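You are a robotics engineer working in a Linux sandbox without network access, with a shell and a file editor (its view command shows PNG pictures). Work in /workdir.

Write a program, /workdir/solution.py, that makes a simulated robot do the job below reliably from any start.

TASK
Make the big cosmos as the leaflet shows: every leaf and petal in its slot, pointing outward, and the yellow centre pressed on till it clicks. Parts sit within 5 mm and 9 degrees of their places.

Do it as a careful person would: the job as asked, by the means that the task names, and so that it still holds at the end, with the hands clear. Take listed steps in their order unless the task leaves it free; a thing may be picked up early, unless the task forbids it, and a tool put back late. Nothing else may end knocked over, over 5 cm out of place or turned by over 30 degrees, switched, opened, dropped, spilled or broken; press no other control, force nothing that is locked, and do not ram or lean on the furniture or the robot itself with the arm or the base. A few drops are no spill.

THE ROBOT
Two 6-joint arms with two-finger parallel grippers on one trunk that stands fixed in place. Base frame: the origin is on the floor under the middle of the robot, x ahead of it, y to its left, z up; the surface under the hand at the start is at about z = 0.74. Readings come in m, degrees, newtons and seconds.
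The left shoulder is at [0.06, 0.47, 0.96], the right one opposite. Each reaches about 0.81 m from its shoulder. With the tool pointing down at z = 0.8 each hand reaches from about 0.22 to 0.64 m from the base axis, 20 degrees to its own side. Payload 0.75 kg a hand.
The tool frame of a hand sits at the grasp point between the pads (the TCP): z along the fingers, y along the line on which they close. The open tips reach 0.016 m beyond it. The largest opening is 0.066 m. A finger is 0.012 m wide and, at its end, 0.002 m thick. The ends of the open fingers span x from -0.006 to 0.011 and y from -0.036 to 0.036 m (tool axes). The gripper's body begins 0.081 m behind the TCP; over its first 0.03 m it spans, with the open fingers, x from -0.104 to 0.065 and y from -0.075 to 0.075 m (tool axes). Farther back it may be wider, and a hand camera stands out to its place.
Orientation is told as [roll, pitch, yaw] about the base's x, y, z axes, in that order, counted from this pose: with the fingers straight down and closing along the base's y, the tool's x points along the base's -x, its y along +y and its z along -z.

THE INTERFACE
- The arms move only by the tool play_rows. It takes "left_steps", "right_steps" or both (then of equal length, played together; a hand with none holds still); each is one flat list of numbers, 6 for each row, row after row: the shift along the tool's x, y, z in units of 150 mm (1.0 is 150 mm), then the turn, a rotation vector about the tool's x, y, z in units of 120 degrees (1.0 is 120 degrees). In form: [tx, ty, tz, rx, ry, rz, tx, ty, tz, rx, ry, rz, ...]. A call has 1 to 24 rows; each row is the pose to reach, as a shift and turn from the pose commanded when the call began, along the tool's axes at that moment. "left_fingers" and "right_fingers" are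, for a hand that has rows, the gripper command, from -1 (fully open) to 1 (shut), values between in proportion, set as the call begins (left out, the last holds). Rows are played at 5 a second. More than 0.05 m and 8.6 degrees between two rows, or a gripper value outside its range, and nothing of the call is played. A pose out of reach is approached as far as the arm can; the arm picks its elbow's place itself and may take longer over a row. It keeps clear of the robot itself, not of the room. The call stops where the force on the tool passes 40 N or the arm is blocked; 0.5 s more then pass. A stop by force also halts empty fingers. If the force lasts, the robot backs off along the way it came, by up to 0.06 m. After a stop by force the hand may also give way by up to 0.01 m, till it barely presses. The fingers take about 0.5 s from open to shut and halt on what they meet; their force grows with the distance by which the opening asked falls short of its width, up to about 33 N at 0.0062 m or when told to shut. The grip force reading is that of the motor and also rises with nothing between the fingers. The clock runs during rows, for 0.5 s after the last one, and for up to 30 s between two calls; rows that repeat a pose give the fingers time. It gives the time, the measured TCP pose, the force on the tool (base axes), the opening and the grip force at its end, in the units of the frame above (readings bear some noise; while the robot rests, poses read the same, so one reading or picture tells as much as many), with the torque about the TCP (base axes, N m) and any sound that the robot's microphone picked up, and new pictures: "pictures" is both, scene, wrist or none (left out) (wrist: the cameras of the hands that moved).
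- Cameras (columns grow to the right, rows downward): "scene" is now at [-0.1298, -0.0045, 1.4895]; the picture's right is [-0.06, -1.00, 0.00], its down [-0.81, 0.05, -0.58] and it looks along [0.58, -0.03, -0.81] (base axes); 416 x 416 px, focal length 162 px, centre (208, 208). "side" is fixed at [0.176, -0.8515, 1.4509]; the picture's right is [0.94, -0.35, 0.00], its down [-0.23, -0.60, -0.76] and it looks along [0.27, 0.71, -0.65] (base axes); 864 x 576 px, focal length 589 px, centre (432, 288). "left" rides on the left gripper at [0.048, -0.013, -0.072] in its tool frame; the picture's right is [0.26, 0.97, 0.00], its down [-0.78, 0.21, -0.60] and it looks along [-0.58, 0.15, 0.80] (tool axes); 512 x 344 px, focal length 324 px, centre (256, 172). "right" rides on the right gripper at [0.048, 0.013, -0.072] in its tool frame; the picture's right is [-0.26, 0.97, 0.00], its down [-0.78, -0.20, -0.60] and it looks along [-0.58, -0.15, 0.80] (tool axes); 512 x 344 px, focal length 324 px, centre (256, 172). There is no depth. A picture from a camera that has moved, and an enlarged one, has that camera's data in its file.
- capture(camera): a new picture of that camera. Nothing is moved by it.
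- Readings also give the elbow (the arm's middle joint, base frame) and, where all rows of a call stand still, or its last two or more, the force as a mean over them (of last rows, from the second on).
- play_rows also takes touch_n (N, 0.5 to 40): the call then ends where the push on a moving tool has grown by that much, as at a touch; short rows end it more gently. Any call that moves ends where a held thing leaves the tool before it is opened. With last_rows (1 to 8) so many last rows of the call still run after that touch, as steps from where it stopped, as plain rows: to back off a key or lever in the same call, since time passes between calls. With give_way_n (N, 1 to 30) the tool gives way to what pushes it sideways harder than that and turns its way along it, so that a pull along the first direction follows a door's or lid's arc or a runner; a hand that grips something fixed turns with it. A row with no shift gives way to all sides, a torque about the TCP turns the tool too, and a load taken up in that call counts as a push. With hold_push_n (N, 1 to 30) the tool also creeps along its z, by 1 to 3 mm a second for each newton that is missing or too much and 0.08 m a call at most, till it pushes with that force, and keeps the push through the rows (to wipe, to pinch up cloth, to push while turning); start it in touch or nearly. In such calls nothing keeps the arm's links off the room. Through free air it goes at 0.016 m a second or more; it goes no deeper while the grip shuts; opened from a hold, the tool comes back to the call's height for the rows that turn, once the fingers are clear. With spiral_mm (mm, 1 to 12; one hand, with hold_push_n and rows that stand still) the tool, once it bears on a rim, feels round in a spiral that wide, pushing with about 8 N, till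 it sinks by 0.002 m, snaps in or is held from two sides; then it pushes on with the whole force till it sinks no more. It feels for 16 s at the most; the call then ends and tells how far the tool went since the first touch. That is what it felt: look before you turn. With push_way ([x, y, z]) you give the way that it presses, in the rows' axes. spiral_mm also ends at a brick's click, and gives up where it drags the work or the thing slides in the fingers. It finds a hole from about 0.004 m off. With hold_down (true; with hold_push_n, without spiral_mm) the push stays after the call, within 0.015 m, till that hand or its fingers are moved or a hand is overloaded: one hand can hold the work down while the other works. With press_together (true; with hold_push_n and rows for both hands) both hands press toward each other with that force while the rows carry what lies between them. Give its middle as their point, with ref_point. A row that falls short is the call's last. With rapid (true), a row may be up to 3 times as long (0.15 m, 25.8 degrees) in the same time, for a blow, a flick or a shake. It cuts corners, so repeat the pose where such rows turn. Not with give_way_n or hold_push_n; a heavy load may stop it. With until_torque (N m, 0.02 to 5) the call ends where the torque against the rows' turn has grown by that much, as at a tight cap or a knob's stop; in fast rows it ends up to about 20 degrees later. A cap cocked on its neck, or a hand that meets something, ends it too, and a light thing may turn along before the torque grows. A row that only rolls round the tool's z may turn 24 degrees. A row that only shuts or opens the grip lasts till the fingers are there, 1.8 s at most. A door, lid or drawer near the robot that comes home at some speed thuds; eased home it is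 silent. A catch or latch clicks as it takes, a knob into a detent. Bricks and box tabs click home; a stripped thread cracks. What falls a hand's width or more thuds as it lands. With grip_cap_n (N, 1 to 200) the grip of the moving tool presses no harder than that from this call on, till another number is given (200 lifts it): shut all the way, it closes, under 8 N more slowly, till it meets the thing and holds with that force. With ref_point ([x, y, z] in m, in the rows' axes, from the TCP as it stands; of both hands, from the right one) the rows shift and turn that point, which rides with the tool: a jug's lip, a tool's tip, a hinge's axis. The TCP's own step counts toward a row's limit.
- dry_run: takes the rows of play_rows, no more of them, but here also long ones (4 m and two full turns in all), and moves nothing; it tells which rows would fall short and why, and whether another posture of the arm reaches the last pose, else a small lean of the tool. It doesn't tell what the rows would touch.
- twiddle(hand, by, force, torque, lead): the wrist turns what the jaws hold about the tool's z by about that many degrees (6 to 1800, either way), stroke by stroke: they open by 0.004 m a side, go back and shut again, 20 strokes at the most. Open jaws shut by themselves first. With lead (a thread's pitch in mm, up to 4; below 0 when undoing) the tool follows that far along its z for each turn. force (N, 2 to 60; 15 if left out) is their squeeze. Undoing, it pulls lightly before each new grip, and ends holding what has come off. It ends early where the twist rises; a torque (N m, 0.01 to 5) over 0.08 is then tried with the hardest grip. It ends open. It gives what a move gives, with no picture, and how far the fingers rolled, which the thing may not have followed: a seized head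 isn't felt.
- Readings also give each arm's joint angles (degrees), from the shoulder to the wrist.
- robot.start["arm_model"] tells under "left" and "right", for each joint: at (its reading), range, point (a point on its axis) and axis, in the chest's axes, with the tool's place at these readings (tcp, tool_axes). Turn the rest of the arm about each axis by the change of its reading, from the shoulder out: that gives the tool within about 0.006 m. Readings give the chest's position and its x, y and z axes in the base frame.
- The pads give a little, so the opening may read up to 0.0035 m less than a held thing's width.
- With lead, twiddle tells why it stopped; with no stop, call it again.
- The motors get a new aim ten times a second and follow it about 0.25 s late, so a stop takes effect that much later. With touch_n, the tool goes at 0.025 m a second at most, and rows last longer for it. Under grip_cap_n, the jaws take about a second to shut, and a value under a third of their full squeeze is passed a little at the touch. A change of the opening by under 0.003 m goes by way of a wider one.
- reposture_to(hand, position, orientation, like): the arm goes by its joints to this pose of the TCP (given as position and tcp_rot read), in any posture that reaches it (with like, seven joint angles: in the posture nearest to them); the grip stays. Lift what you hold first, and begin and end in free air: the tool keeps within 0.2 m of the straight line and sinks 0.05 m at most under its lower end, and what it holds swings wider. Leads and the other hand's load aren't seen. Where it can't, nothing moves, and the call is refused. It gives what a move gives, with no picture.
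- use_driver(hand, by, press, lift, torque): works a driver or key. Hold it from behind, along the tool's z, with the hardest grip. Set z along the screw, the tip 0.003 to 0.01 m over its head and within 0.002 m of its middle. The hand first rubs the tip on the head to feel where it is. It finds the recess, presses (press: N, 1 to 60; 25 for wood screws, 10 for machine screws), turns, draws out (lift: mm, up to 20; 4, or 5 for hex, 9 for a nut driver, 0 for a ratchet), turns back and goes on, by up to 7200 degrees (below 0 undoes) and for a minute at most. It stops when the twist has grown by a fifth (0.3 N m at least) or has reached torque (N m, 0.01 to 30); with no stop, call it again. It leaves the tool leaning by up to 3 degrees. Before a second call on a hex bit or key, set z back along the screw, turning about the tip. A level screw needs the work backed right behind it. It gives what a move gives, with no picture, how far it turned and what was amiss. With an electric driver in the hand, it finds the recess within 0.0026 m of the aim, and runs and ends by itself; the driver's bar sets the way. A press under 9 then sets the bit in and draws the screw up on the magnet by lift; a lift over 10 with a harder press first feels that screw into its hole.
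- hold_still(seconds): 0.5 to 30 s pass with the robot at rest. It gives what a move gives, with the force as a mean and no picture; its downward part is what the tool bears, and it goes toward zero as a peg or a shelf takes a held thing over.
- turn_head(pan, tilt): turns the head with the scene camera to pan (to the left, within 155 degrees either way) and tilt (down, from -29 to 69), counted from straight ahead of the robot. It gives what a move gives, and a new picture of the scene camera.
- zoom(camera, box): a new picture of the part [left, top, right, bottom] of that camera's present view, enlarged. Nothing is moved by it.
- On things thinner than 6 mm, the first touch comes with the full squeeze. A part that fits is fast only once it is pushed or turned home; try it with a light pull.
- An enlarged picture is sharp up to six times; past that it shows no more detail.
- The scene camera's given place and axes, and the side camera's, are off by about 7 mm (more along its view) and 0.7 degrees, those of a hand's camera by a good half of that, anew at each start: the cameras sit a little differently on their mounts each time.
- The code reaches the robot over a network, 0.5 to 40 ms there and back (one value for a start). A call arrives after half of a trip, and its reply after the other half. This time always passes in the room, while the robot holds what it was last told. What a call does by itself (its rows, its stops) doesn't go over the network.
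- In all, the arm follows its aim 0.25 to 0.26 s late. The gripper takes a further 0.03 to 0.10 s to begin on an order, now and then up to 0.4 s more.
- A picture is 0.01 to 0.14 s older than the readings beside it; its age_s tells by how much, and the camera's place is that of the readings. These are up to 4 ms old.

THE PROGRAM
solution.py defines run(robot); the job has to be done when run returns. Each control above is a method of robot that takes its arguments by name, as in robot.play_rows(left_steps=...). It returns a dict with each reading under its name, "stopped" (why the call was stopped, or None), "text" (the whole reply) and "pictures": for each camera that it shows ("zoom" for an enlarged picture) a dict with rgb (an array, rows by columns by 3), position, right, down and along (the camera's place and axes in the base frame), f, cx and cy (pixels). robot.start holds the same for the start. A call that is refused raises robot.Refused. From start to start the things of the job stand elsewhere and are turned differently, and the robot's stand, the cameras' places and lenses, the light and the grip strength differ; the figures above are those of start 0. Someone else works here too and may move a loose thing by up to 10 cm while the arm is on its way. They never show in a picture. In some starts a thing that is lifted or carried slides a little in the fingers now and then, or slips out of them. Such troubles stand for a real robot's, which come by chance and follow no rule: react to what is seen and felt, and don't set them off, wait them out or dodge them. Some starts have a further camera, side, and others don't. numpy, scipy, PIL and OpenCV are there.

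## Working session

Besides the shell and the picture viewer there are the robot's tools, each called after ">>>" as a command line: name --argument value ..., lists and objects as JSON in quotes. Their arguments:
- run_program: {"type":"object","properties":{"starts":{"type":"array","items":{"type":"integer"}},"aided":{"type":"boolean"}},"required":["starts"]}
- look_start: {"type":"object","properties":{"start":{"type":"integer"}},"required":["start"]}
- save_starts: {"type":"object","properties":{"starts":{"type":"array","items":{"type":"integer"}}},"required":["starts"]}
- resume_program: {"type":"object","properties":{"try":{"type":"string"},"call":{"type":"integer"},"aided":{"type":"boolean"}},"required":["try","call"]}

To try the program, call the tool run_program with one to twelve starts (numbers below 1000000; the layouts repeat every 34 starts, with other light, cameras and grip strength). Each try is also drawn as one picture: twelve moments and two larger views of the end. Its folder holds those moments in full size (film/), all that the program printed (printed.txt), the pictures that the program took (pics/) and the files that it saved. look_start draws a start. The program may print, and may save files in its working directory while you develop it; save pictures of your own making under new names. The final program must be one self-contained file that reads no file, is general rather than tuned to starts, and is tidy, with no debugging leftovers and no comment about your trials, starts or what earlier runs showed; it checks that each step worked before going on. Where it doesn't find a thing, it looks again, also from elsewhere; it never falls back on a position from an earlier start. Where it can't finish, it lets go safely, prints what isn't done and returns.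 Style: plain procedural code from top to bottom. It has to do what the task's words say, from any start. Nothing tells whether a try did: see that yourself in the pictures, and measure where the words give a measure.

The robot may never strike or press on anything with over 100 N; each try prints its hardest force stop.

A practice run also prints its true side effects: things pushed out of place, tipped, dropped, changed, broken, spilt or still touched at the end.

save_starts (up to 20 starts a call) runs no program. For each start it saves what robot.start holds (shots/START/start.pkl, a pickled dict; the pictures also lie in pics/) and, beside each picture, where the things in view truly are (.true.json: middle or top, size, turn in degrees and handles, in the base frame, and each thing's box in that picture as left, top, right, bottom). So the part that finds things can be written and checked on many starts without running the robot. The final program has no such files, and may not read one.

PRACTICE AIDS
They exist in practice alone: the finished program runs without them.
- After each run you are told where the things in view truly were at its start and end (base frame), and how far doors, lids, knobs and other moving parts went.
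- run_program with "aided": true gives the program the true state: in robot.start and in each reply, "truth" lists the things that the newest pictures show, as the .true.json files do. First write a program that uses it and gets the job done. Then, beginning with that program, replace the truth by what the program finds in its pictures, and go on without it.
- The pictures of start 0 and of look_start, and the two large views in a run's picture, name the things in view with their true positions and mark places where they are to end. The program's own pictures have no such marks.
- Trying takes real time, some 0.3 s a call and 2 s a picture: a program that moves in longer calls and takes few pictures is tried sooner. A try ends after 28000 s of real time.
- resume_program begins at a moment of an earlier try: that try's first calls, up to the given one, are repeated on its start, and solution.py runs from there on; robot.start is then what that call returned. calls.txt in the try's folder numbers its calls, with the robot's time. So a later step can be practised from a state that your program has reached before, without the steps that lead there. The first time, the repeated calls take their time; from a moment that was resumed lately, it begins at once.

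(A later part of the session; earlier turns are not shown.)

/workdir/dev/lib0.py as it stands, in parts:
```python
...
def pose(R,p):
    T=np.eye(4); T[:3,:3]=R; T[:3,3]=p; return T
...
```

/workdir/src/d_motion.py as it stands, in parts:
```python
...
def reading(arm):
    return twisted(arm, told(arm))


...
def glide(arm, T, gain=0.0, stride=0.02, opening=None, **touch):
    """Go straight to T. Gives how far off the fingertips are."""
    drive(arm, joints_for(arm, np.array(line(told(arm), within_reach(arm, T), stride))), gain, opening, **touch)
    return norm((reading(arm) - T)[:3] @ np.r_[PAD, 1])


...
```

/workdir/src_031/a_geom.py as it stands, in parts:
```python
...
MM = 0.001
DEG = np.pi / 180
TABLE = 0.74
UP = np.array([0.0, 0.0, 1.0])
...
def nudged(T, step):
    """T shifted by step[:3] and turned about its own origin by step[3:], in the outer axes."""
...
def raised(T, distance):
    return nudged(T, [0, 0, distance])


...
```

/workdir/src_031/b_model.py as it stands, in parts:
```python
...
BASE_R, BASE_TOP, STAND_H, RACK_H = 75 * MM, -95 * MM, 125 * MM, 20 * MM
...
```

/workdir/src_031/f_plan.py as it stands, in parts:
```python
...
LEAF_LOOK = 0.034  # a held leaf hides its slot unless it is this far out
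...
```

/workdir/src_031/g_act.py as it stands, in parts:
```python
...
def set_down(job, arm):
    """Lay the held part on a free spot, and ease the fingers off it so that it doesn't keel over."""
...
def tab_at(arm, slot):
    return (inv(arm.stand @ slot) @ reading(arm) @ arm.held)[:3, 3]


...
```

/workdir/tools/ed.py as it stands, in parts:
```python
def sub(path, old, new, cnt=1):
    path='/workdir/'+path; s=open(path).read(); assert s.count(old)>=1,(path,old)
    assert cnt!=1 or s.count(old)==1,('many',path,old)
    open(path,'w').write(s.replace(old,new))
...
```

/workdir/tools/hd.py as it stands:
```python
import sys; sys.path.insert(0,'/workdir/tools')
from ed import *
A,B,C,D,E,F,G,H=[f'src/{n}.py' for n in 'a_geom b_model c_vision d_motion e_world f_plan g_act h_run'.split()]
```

```bash
cd /workdir; cat src/e_world.py; cat dev/trace.py dev/lim.py; cat tools/ed.py
```

```text
# ---------------------------------------------------------------- a map of the table

CELL, CORNER = 4 * MM, np.array([0.1, -0.92])
CELLS = CORNER + CELL * np.moveaxis(np.mgrid[:220, :460], 0, -1)
BARE, RACK, OTHER, VOID = range(4)
BEAM_X, BEAM_H = 0.16, 0.18  # the robot's own beam that carries its arms


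def at_cells(image, points):
    index = np.clip(np.rint((points[..., :2] - CORNER) / CELL).astype(int), 0, np.array(image.shape) - 1)
    return image[index[..., 0], index[..., 1]]


def piled(heights, pieces):
    """The map of heights with these convex pieces added."""
    layer = np.zeros_like(heights)
    for piece in sorted(pieces, key=lambda piece: piece[:, 2].max()):
        corners = np.rint((piece[:, 1::-1] - CORNER[::-1]) / CELL).astype("i4")
        cv2.fillConvexPoly(layer, cv2.convexHull(corners), float(piece[:, 2].max()))
    return np.maximum(heights, layer)


def widened(heights, cells):
    return cv2.dilate(heights, cv2.getStructuringElement(cv2.MORPH_ELLIPSE, (2 * cells + 1,) * 2))


def bulk(cells):
    """For each cell, the share of its surroundings that is neither bare table nor rack."""
    return ndimage.uniform_filter((cells > RACK).astype("f4"), 25)


def label_cells(view, before):
    """What stands on each cell, the job's things aside. Hidden cells stay as before, or are like their neighbours."""
    def from_above(image, z, outside):
        return sample(image.astype("f4"), project(view, np.dstack([CELLS, z + 0 * CELLS[..., 0]])), outside) > 0.5

    table = np.maximum(colour(view, "grey") * (1 - colour(view, "small")), colour(view, "cream"))
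    labels = np.argmax([table, colour(view, "wood"), 0.4 + 0 * table], 0)
    nearest = ndimage.distance_transform_edt(view.clear < 0.5, (4, 1), return_distances=False, return_indices=True)
    labels = labels[tuple(nearest)]
    other = from_above(ndimage.uniform_filter((labels == OTHER).astype("f4"), 11) > 0.55, TABLE, 1)
    blobs = ndimage.label(ndimage.binary_dilation(other, iterations=2))[0]
    other |= ndimage.binary_closing(other & (blobs == blobs[-1, 0]) & (CELLS[..., 0] > 0.55), np.ones((25, 25)))
    cells = np.where(from_above(labels == RACK, TABLE, 0) & from_above(labels == RACK, TABLE + RACK_H, 0), RACK, BARE)
    cells[other] = OTHER
    begun = np.cumsum(from_above((labels == BARE) & (view.light > -0.6), TABLE, 0), 0) > 1
    cells[np.arange(len(cells))[:, None] < ndimage.median_filter(begun.argmax(0), 75) - 1] = VOID
    if before is not None:
        seen = from_above(view.clear, TABLE, 1) & from_above(view.clear, TABLE + RACK_H, 1)
        cells = np.where(seen | (before == OTHER) & (bulk(before) < 0.3), cells, before)
    return cells


def heights_of(cells):
    """Racks have a known height. Other things may rise like a leaning sign, as high as their shadow allows."""
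    row = np.arange(len(cells))[:, None]
    front = row - np.maximum.accumulate(np.where(cells == OTHER, 0, row))
    back = np.minimum.accumulate(np.where(cells == OTHER, 999, row)[::-1])[::-1] - row
    other = np.minimum(0.01 + CELL * np.minimum(1.9 * front, 1.2 * back), 0.22)
    beam = CELLS[..., 0] < BEAM_X
    return (TABLE + np.select([beam, cells == RACK, cells == OTHER], [BEAM_H, RACK_H, other])).astype("f4")


# ---------------------------------------------------------------- taking stock

SURE, SEEN_CLOSELY = 0.68, 1.1  # scores of a part: beyond doubt, and as a hand's camera has shown it


def scene_view(job):
    """The work area from the head, stitched from four enlarged pictures."""
    if job.boxes is None:
        lens = make_view(job.robot.turn_head(pan=0, tilt=job.tilt)["pictures"]["scene"], 0)
        top, bottom = project(lens, np.array([[0.9, 0, TABLE], [0.24, 0, TABLE]]))[:, 1].astype(int).tolist()
        middle = lens.light.shape[1] // 2
        size = min(bottom - top, middle // 2)
        job.boxes = [[middle + k * size, bottom - size, middle + (k + 1) * size, bottom] for k in range(-2, 2)]
    tiles = [job.robot.zoom(camera="scene", box=part)["pictures"]["zoom"] for part in job.boxes]
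    strips = [tile["rgb"].astype("f4") + 1 for tile in tiles]
    gains = np.cumprod([1] + [np.median(a[:, -2:] / b[:, :2]) for a, b in zip(strips, strips[1:])])
    rgb = np.hstack([strip * gain / gains[2] for strip, gain in zip(strips, gains)])
    return make_view({**tiles[0], "rgb": rgb}, tint_of(np.hstack(strips[1:3])[:, strips[0].shape[1] // 2:]))


def stand_pieces(stand, filled):
    return [carry(stand, piece) for piece in (STEM, DISC)] + seated_pieces(stand, filled)


def middle_of(kind, T):
    return carry(T, MIDDLE[kind][None])[..., 0, :]


def place_of(part):
    return middle_of(part.kind, part.pose)


def same_part(a, b):
    return a.kind == b.kind and norm(place_of(a) - place_of(b)) < 0.024


def belief(job, part):
    """A part's score, less something for each time that it could not be taken."""
    return part.score - 0.06 * sum(same_part(pick.part, part) for pick in job.failed)


def sure_parts(job, kind):
    return [part for part in job.parts if part.kind == kind and part.score > SURE]


def wanted(job, kind):
    """How many parts of this kind should still lie about."""
    return int((~job.filled[kind]).sum()) - sum(arm.kind == kind for arm in job.arms)


def tones(view):
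    return np.dstack([view.red, view.blue, view.light / 3])


def without_backdrop(view, backdrop):
    """The view with no part's colour where it shows just what it did when no part was there."""
    same = cv2.erode((abs(tones(view) - backdrop).max(2) < 0.06).astype("f4"), np.ones((3, 3)))
    colours = {name: colour(view, name) * (1 - same) for name in (*SLOTS, *STALK.values())}
    return Record(**{**vars(view), "colours": {**view.colours, **colours}, "masked": {}})


def check_slots(job, view, stand):
    """Note the parts that plainly no longer show in their slots. Only the topmost can be put in again."""
    for k, kind in enumerate(ORDER[:-1]):
        later = {other: filled & (other in ORDER[k + 1:]) for other, filled in job.filled.items()}
        bare = hide(view, (stand_pieces if kind == "leaf" else seated_pieces)(stand, later))
        seats = stand @ SEATS[kind] @ SLUMP
        shown = np.max([share(bare, name, seats, INSIDE[kind]) for name in ORDER[k:]], 0)
        job.lost[kind] = (shown < 0.2) & (in_sight(bare, carry(seats, INSIDE[kind])).mean(1) > 0.4) & job.filled[kind]
        if not any(filled.any() for filled in later.values()):
            job.filled[kind] &= ~job.lost[kind]


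def take_stock(job, view):
    """Find the stand, the loose parts and all else in a view of the whole work area."""
    stand, score = find_stand(view, job.filled)
    if job.stand is not None:
        still, still_score = track_stand(view, job.stand, job.filled, 4)
        stand, score = (still, still_score) if still_score > score - 0.05 else (stand, score)
    if score < 0.5:
        job.boxes, job.tilt, job.backdrop = None, RANDOM.uniform(42, 58), np.nan
        raise Trouble("the stand is not in sight")
    stand = fit_stand([view], stand, job.filled, spread_of(4, 1.5), (2, 1.2, 0.8))[0]
    job.stand = shift(*cast(view, project(view, stand[None, :3, 3]), TABLE + STAND_H)[0]) @ turn("z", heading(stand))
    check_slots(job, view, stand)
    view, parts, job.hints = hide(view, stand_pieces(stand, job.filled), 3), [], []
    fresh = without_backdrop(view, job.backdrop)
    for kind in SLOTS:
        found = [Record(kind=kind, pose=T, score=score) for T, score in find_parts(fresh, kind, wanted(job, kind) + 2)]
        known = [part for part in job.parts if part.kind == kind and (
                 part.score >= SEEN_CLOSELY or in_sight(view, carry(part.pose, INSIDE[kind])).mean() < 0.6)]
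        for part in found:
            part.score = belief(job, part)
        parts += best_parts(job, kind, found + known)
        job.hints += [part for part in found + known if 0.4 < part.score <= SURE]
    view = hide(view, [carry(stand, BASE)] + [piece for p in parts for piece in pieces_at(p.kind, p.pose)], 4)
    if sum(part.score > SURE for part in parts) == sum(wanted(job, kind) for kind in SLOTS):
        job.backdrop = np.where(np.isnan(job.backdrop) & (view.clear[..., None] > 0.5), tones(view), job.backdrop)
    job.parts, job.cells = parts, label_cells(view, job.cells)
    job.fixed = heights_of(job.cells)
    for part in parts:
        part.pose = settled(job, part.kind, part.pose, view.T[:3, 3])


def settled(job, kind, T, eye):
    """The pose T slid along the line of sight till the part rests on the table or a rack, or stands in a slot."""
    ray = (T[:3, 3] - eye) / (T[2, 3] - eye[2])
    in_slot = nudged(T, ray * (TABLE + RACK_H - DEPTH - T[2, 3]))
    if kind != "centre" and T[2, 2] > np.cos(12 * DEG) and at_cells(job.cells, in_slot[:3, 3]) == RACK:
        return in_slot
    poses = nudged(T, np.outer(np.arange(-40, 41) * MM, ray))
    points = carry(poses, BODY[kind])
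    floor = TABLE + RACK_H * at_cells(ndimage.binary_erosion(job.cells == RACK, iterations=2), points)
    return poses[((points[..., 2] - floor).min(1) > 0).argmax()]


def best_parts(job, kind, candidates):
    """The likeliest of these, without doubles."""
    chosen = []
    for part in sorted(candidates, key=lambda part: -part.score):
        if part.kind == kind and part.score > 0.4 and not any(same_part(other, part) for other in chosen):
            chosen.append(part)
    return chosen[:wanted(job, kind)]


# ---- development tracing (not part of the final program)
import traceback
_T0 = time.time(); _OUT = open("dev.txt", "w"); _JOB = []; _LAST = []
def say(*a, end="\n"): print(*a, file=_OUT, end=end, flush=True)
def _simt(): return max(a.reply["time_s"] for a in _JOB[0].arms) if _JOB else 0
def snap(tag, view, sets):
    LOG.append(dict(tag=tag, jpg=cv2.imencode(".jpg", np.clip(view.rgb[..., ::-1], 0, 255).astype("u1"), [1, 88])[1],
                    px=[project(view, P).astype("f2") for P in sets], T=view.T, f=view.f, centre=view.centre, tool=view.tool,
                    raw=getattr(view, "name", None), clear=np.packbits(view.clear > .5)))
    LOG[-1]["clear"] = None
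    return f"#{len(LOG) - 1}"
def _wrap(name, after=None, before=None):
    f = globals()[name]
    def g(*a, **k):
        c = before(*a, **k) if before else None
        r = f(*a, **k)
        if after: after(r, c, *a, **k)
        return r
    globals()[name] = g
_MET = {}; _FITS = []
_wrap("look", lambda r, c, *a: _LAST.append(r) or _LAST.__delitem__(slice(0, -2)))
_wrap("fit_part", lambda r, c, *a, **k: _MET.update(part=r[1], P=r[0], kind=a[1]) or _FITS.append(r) or _FITS.__delitem__(slice(0, -4)))
_SFITS = []
_wrap("fit_stand", lambda r, c, *a, **k: _SFITS.append(r) or _MET.update(stand=max(f[1] for f in _SFITS), S=max(_SFITS, key=lambda f: f[1])[0]))
_wrap("track_stand", lambda r, c, *a, **k: _MET.update(track=r[1]))
_wrap("find_parts", lambda r, c, *a, **k: _MET.update(found=[round(s, 2) for _, s in r]))
def _head(text):
    say(f"\n[{time.time() - _T0:.0f}s/{_simt():.0f}] {text}", end=" ")
def _stock(r, c, job, view):
    _JOB[:] = [job]
    _head("SURVEY " + snap("survey", view, [carry(job.stand, stand_edges(job.filled, (inv(job.stand) @ view.T)[:3, 3])[0])] + [outline(view, p.kind, p.pose) for p in job.parts]))
    say("stand", (job.stand[:2, 3] / MM).round(), round(heading(job.stand) / DEG), " ".join(f"{p.kind[:2]}{p.score:.2f}" for p in job.parts), end="")
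    for k in RIMS:
        if job.lost[k].any(): say(" !! LOST", k, job.lost[k], end="")
    LOG[-1]["job"] = pickle.dumps({k: v for k, v in vars(job).items() if k not in ("robot", "arms", "failed", "fixed", "backdrop")})
_wrap("take_stock", _stock)
def _g(G): return f"{np.degrees(np.arctan2(-G[0, 2], -G[2, 2])):.0f}{'f' if G[1, 1] < 0 else ''}{(G @ shift(*PAD))[:3, 3] / MM}"
_wrap("take", before=lambda job, p: _head(f"TAKE {p.arm.name} {p.part.kind} {(p.part.pose[:2, 3] / MM).round()} up{(p.part.pose[2, :3] * 100).astype(int)} grip{p.grip} {_g(GRIPS[p.part.kind].poses[p.grip])} askew{norm(gap(p.pose, GRIPS[p.part.kind].poses[p.grip])[3:]) / DEG:.0f} cost{p.cost:.2f} w{norm(wrist_of(p.arm, p.part.pose @ p.pose)):.3f}"))
_wrap("see_part", lambda r, c, job, arm, view, part: say("see", snap("see", _LAST[-1], [outline(_LAST[-1], part.kind, r)]), _MET["found"], show(gap(nudged(part.pose, arm.offset) @ HEAD, r @ HEAD)).round(), end=" "))
_wrap("follow_part", lambda r, c, arm, first, kind, T, *a: say("fol", snap("follow", _LAST[-1], [outline(_LAST[-1], kind, r)]), round(_MET["part"], 2), show(gap(T @ HEAD, r @ HEAD)).round(), end=" "))
_close = close_in
def close_in(arm, T):
    try: _close(arm, T)
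    finally: say("at", show(gap(reading(arm) @ shift(*PAD), T @ shift(*PAD)))[:3], end=" ")
_wrap("grip", lambda r, c, arm, o: o == 0 and say(f"shut{r / MM:.1f}", end=" "))
_wrap("see_held", lambda r, c, arm, views, loosely=False, with_tab=True: say("held", snap("held", views[0], [outline(views[0], arm.kind, views[0].tool @ arm.held)]), round(r, 2), _g(inv(arm.held)) if loosely else "", "d", show(gap(c, arm.held))[[0, 1, 2, 4]], LOG[-1].update(prior=c, held=arm.held, kind=arm.kind, opening=opening_of(arm), tint=arm.tint) or "", end=" "), lambda arm, *a, **k: arm.held)
def _stand(r, c, job, arm, views, loosely=False):
    for v in views: n = snap("stand", v, [carry(_MET["S"], stand_edges(job.filled, (inv(_MET["S"]) @ v.T)[:3, 3])[0])] + ([outline(v, arm.kind, v.tool @ arm.held)] if arm.kind else []))
    say("stand", n, round(r, 2), show(gap(c, arm.stand))[[0, 1, 2, 5]], f"tw{arm.twist[3:] / DEG}" if loosely else "", end=" ")
_wrap("see_stand", _stand, lambda job, arm, *a, **k: _SFITS.clear() or stand_for(job, arm))
_wrap("choose_spot", lambda r, c, job, arm: say(f"risk{r[2]:.1f}", end=" "))
_wrap("unflip", before=lambda arm: say("UNFLIP", arm.reply[arm.name + "_joint angles"], end=" "))
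_wrap("set_down", lambda r, c, job, arm: say((job.parts[-1].pose[:3, 3] / MM).round(), round(heading(job.parts[-1].pose) / DEG), end=""), lambda job, arm: _head("SET DOWN"))
_wrap("slide_stand", before=lambda job: _head(f"SLIDE to {(job.goal[:2, 3] / MM).round()} {heading(job.goal) / DEG:.0f}"))
_wrap("insert", before=lambda job, arm, i, spin: _head(f"INSERT {arm.kind} {i} w{norm(wrist_of(arm, job.stand @ SEATS[arm.kind][i] @ spin @ inv(arm.held))):.3f}"))
def _push(arm, slot, n): _MET["slot"] = slot; say("\n    PUSH from", tab_at(arm, slot) / MM, _truth(arm, slot), end=" ")
def _truth(arm, slot, kind=None):
    if "truth" not in arm.reply: return ""
    tr = arm.robot.capture(camera="scene")["truth"]; S = [true_pose(t) for t in tr if t["name"] == "flower stand"]
    P = [inv(S[0] @ slot) @ true_pose(t) for t in tr if S and KIND.get(t["name"]) == (kind or arm.kind)]
    return "T" + str(show(gap(np.eye(4), min(P, key=lambda T: norm(T[:3, 3]))))) if P else ""
_wrap("push_in", lambda r, c, arm, slot, n: say("=>", r, tab_at(arm, slot) / MM, _truth(arm, slot), end=" "), _push)
_wrap("sink_onto", lambda r, c, arm, *a: say("sunk", tab_at(arm, _MET["slot"]) / MM, f"{(arm.reply['time_s'] - c) / .7 - 1.3:.0f}x", end=" "), lambda arm, *a: arm.reply["time_s"])
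_wrap("stands_proud", lambda r, c, job, arm, kind, i: say("SEAT", snap("seat", _LAST[-1], [outline(_LAST[-1], kind, _FITS[0][0])] + [outline(_LAST[-1], kind, max(_FITS, key=lambda t: t[1])[0])]), [round(f[1], 2) for f in _FITS], f"proud {r / MM:.1f}", _truth(arm, SEATS[kind][i], kind), end=""))
_wrap("press_on", lambda r, c, job, arm, slot: say("PRESS =>", r, tab_at(arm, slot) / MM, end=" "), lambda job, arm, slot: _MET.update(slot=slot))
_wrap("search", before=lambda job, kind: _head("SEARCH " + kind))
_wrap("glance", lambda r, c, job, kind, p: say("\n   glance", (p / MM).round(), snap("glance", _LAST[-1], [outline(_LAST[-1], kind, nudged(q.pose, job.arms[int(p[1] < 0)].offset)) for q in r]), [round(float(q.score), 2) for q in r], end=""))
def _played(r, c, arm, aims, *a, **k):
    t = [l for l in arm.reply["text"].split("\n") if not l.startswith(("time_s", "left_", "right_", "chest", "head")) and "allow a turn" not in l and "stops so far" not in l and "is played at" not in l]
    qa, qr = joints_for(arm, aims[-1]), joints_for(arm, told(arm))
    if t or abs(qa - qr - SAG).max() > 3 * DEG: say("\n      [[", t, "aim", qa / DEG, "lag", (qa - qr) / DEG, "sag", arm.sag / DEG, "]]", end=" ")
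_wrap("play", _played)
def _trouble(self, *a):
    Exception.__init__(self, *a)
    say("\n  !!", *a, _MET.get("found"), {k: round(v, 2) for k, v in _MET.items() if k in ("part", "stand", "track")}, snap("trouble", _LAST[-1], []) if _LAST else "", end="")
Trouble.__init__ = _trouble
_run = run
_step = step
LIMIT = dict(steps=999, secs=4000)
RESUME = {}
class _Counted:
    n = 0
    def __init__(self, robot): self.r = robot
    def __getattr__(self, name):
        f = getattr(self.r, name)
        if name in ("start", "Refused"): return f
        def g(**k):
            _Counted.n += 1
            return f(**k)
        return g
_STATES = {}
def _dump(job):
    import copy
    j = copy.copy(job); j.robot = None; j.fixed = None; j.backdrop = np.nan; j.arms = [copy.copy(a) for a in job.arms]
    j.cells = job.cells.astype("u1")
    j.failed = [Record(**{**vars(p), "arm": j.arms[int(p.arm.side < 0)]}) for p in job.failed]
    for a in j.arms: a.robot = None; a.reply = {k: v for k, v in a.reply.items() if k not in ("pictures", "arm_model")}
    import zlib
    _STATES[_Counted.n] = zlib.compress(pickle.dumps(j))
def step(job):
    LIMIT["steps"] -= 1
    if LIMIT["steps"] < 0 or time.time() - _T0 > LIMIT["secs"] or phase_of(job) == LIMIT.get("phase"): raise SystemError("limit")
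    _dump(job); say(f"  @{_Counted.n}", end="")
    _step(job)
def run(robot):
    robot = _Counted(robot)
    try:
        if RESUME:
            import zlib, base64
            key = min(RESUME, key=lambda k: abs(k[0] - robot.start["time_s"]) + 100 * norm(np.array(k[1]) - robot.start["left_position"]))
            _Counted.n = key[2]
            job = pickle.loads(zlib.decompress(base64.b64decode(RESUME[key]))); job.robot = robot; job.cells = job.cells.astype(int); job.fixed = heights_of(job.cells); job.backdrop = np.nan; job.hints = []; job.lost = {}
            for a in job.arms: a.robot = robot
            _JOB[:] = [job]; _head(f"RESUMED {key[2]}")
            work(job)
        else: _run(robot)
    except SystemError: pass
    except BaseException: say(traceback.format_exc()); raise
    finally: _head("END"); save(); pickle.dump(_STATES, open("states.pkl", "wb"))
LIMIT.update(secs=5500)
def sub(path, old, new, cnt=1):
    path='/workdir/'+path; s=open(path).read(); assert s.count(old)>=1,(path,old)
    assert cnt!=1 or s.count(old)==1,('many',path,old)
    open(path,'w').write(s.replace(old,new))
def redef(path, name, new):
    """replace top-level function name by new text"""
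    import re
    path='/workdir/'+path; s=open(path).read(); a=s.index('\ndef '+name+'(')+1
    m=re.search(r'\n\n\n|\Z',s[a:]); b=a+m.start()
    tail=s[b:] if s[b:].strip() else '\n'
    open(path,'w').write((s[:a]+new.strip('\n')+tail) if new.strip() else s[:a].rstrip('\n')+tail)
```

```bash
cd /workdir; cp tools/hd.py tmp/e8.py; cat >> tmp/e8.py <<'EOF'

sub(G, '''        glide(arm, raised(reading(arm), 0.03))
        return set_down(job, arm)
''', '''        if kind == "leaf":  # out from under the disc first
            glide(arm, nudged(reading(arm), (arm.stand @ slot)[:3, 0] * (LEAF_LOOK - tab_at(arm, slot)[0]) + 0.006 * UP))
        glide(arm, raised(reading(arm), 0.03))
        return set_down(job, arm)
''')
sub(F, '''    cost[(grips.opening > 0.05) & (askew > 16)] = np.inf
''', '''    cost[(grips.opening > 0.05) & ((askew > 8) | (abs(part.pose[2, 1]) > np.sin(12 * DEG)))] = np.inf
''')
sub(G, '''"leaf": (1.6 * MM, 0.3 * MM)''', '''"leaf": (1.6 * MM, -0.2 * MM)''')
sub(G, '''NUDGES[[0, 4, 3, 5, 2, 1, 7, 6]]''', '''NUDGES[[0, 5, 3, 4, 2, 1, 7, 6]]''')
sub(F, '''    values = (take''', '''    values = (take''') if False else None
sub(F, '''        values = (take + (onward + grips.cost)[:, None, None]).min((0, 3))
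''', '''        values = (take + (onward + grips.cost)[:, None, None]).min((0, 3)) + 0.25 * on_rack
''')
sub(F, '''    onward = direct
''', '''    onward, on_rack = direct, spots[:, 2, 3] > TABLE + RACK_H / 2
''')
sub(H, "= 200, 25, 7", "= 300, 40, 7")
EOF
python tmp/e8.py; awk 'length>120' src/*.py; cat dev/t_plan.py | head -40; cat tools/brief.py
```

```text
            glide(arm, nudged(reading(arm), (arm.stand @ slot)[:3, 0] * (LEAF_LOOK - tab_at(arm, slot)[0]) + 0.006 * UP))
exec(open('/workdir/dev/off.py').read())
import zlib,re,time
def states(run):
    d=sorted(glob.glob(f'/workdir/runs/{run}*'))[0]; S=load(d+'/states.pkl')
    for k in S:
        j=pickle.loads(zlib.decompress(S[k])); j.cells=j.cells.astype(int); j.fixed=heights_of(j.cells); j.may_slide=True; j.tilt=50; yield k,j
def g(G): return f"{np.degrees(np.arctan2(-G[0, 2], -G[2, 2])):.0f}{'f' if G[1, 1] < 0 else ''}"
if __name__=='__main__':
  for run in sys.argv[1:]:
    n=0
    for k,j in states(run):
        if any(a.kind for a in j.arms): continue
        n+=1
        if n%3!=1: continue
        j.goal=None; j.failed=[]; t0=time.time()
        try:
            p=next_pick(j); s=f'{p.arm.name} {p.part.kind} grip {p.grip} {g(p.pose)} cost {p.cost:.2f}' if p else 'slide'
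        except Trouble as e: s=str(e)
        print(run,k,phase_of(j),int((~j.filled[phase_of(j)]).sum()),(j.stand[:2,3]/MM).round(),round(heading(j.stand)/DEG),'->',None if j.goal is None else ((j.goal[:2,3]/MM).round(),round(heading(j.goal)/DEG)),s,f'{time.time()-t0:.1f}s',flush=True)
import sys,glob,re
# brief.py run : one short line per try, plus troubles
for d in sorted(glob.glob(f'/workdir/runs/{sys.argv[1]}*')):
    try: t=open(d+'/dev.txt').read()
    except: print(d,'no log'); continue
    steps=re.split(r'\n(?=\[\d+s/)',t); o=[]
    for s in steps:
        m=re.match(r'\[(\d+)s/(\d+)\] (\w+) ?(\S*) ?(\S*)',s)
        if not m: continue
        k=m[3]; last=m
        c={'SURVEY':'V','SET':'d','SLIDE':'S','END':'.'}.get(k) or (m[4][0]+m[5][:2] if k=='TAKE' else 'I'+'x'*s.count('=> False') if k=='INSERT' else k)
        if k=='TAKE' and 'shut' not in s: c+='?'
        o.append(c+''.join('\n   !'+x[:70]+' '+y+'\n  ' for x,y in re.findall(r'!! ([^\[{]*).*?(#\d+)',s))+('~' if '[[ ["' in s or "[[ ['" in s else ''))
    print(d.split('/')[-1],f'{last[1]}s/{last[2]}',' '.join(o))
    if 'Traceback' in t: print(t[t.index('Traceback'):][-900:])
```

```bash
cd /workdir; cp tools/hd.py tmp/e9.py; cat >> tmp/e9.py <<'EOF'

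sub(G, '''            glide(arm, nudged(reading(arm), (arm.stand @ slot)[:3, 0] * (LEAF_LOOK - tab_at(arm, slot)[0]) + 0.006 * UP))
''', '''            outward = (arm.stand @ slot)[:3, 0] * (LEAF_LOOK - tab_at(arm, slot)[0])
            glide(arm, nudged(reading(arm), outward + 0.006 * UP))
''')
EOF
python tmp/e9.py; awk 'length>120' src/*.py; cat dev/off.py | head -20; timeout 300 python dev/t_plan.py 031_start37 2>&1 | tail -12; ./mk.sh dev/trace.py dev/lim.py
```

```text
import glob,sys,json
sys.path.insert(0,'/workdir/tools')
from mont import mont
for f in sorted(glob.glob('/workdir/src/*.py'))+['/workdir/dev/dbg.py']: exec(compile(open(f).read(),f,'exec'))
def load(path): return pickle.load(open(path,'rb'))
MOS=(0,1,2,5,6,7,9,11,13,15,16,18)
def mosaic(s):
    p=load(f'/workdir/runs/013_start{s}/log.pkl')[0]['picture']
    class R:
        k=0
        def zoom(self,**kw): self.k+=1; return {'pictures':{'zoom':{**p,'rgb':p['rgb'][:,416*self.k-416:416*self.k]}}}
    return scene_view(Record(robot=R(),boxes=[0]*4))
def truth(s):
    t=json.load(open(f'/workdir/shots/{s}/pics/000_scene.true.json')); return t['things'] if isinstance(t,dict) else t
def fake_job():
    arms=[Record(name=n,side=s,shoulder=np.array([.06,.47*s,.96]),kind=None,offset=np.zeros(3)) for n,s in (('left',1),('right',-1))]
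    return Record(arms=arms,filled={k:np.zeros(len(v),bool) for k,v in SLOTS.items()},stand=None,parts=[],hints=[],lost={},failed=[],backdrop=np.nan,cells=None,tumbled=False,goal=None)
def map_image(job,k=2):
    H=piled(job.fixed,[carry(job.stand,BASE)]+stand_pieces(job.stand,job.filled)+[q for p in job.parts for q in pieces_at(p.kind,p.pose)])
    im=cv2.applyColorMap(np.clip(((H-TABLE)/.16)**.6*255,0,255).astype('u1'),cv2.COLORMAP_TURBO); im[job.cells==VOID]=0
031_start37 7 leaf 2 [481.  11.] -89 -> None right leaf grip 58 5f cost -0.01 6.3s
031_start37 120 large 8 [498.  32.] -3 -> (array([579., 161.]), 144) left large grip 4 -14 cost 1.07 10.3s
031_start37 181 large 8 [498.  32.] -3 -> (array([567., 191.]), -3) left large grip 5 -14f cost 2.83 10.2s
031_start37 251 large 7 [558. 192.] -9 -> None left large grip 6 -24 cost 0.04 2.1s
031_start37 351 large 4 [558. 192.] -9 -> None left large grip 2 -7 cost 0.38 2.2s
031_start37 463 large 1 [558. 192.] -9 -> None left large grip 4 -14 cost 1.50 5.8s
031_start37 548 small 5 [396.  56.] -5 -> None right small grip 8 -34 cost 0.08 6.8s
031_start37 642 small 3 [396.  56.] -5 -> (array([415.,  20.]), -144) slide 7.7s
031_start37 735 small 1 [416.  23.] -143 -> (array([438.,  -7.]), 139) right small grip 2 -7 cost 1.29 10.7s
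031_start37 819 centre 1 [418.  11.] 107 -> None right centre grip 68 13f cost 0.50 4.2s
```

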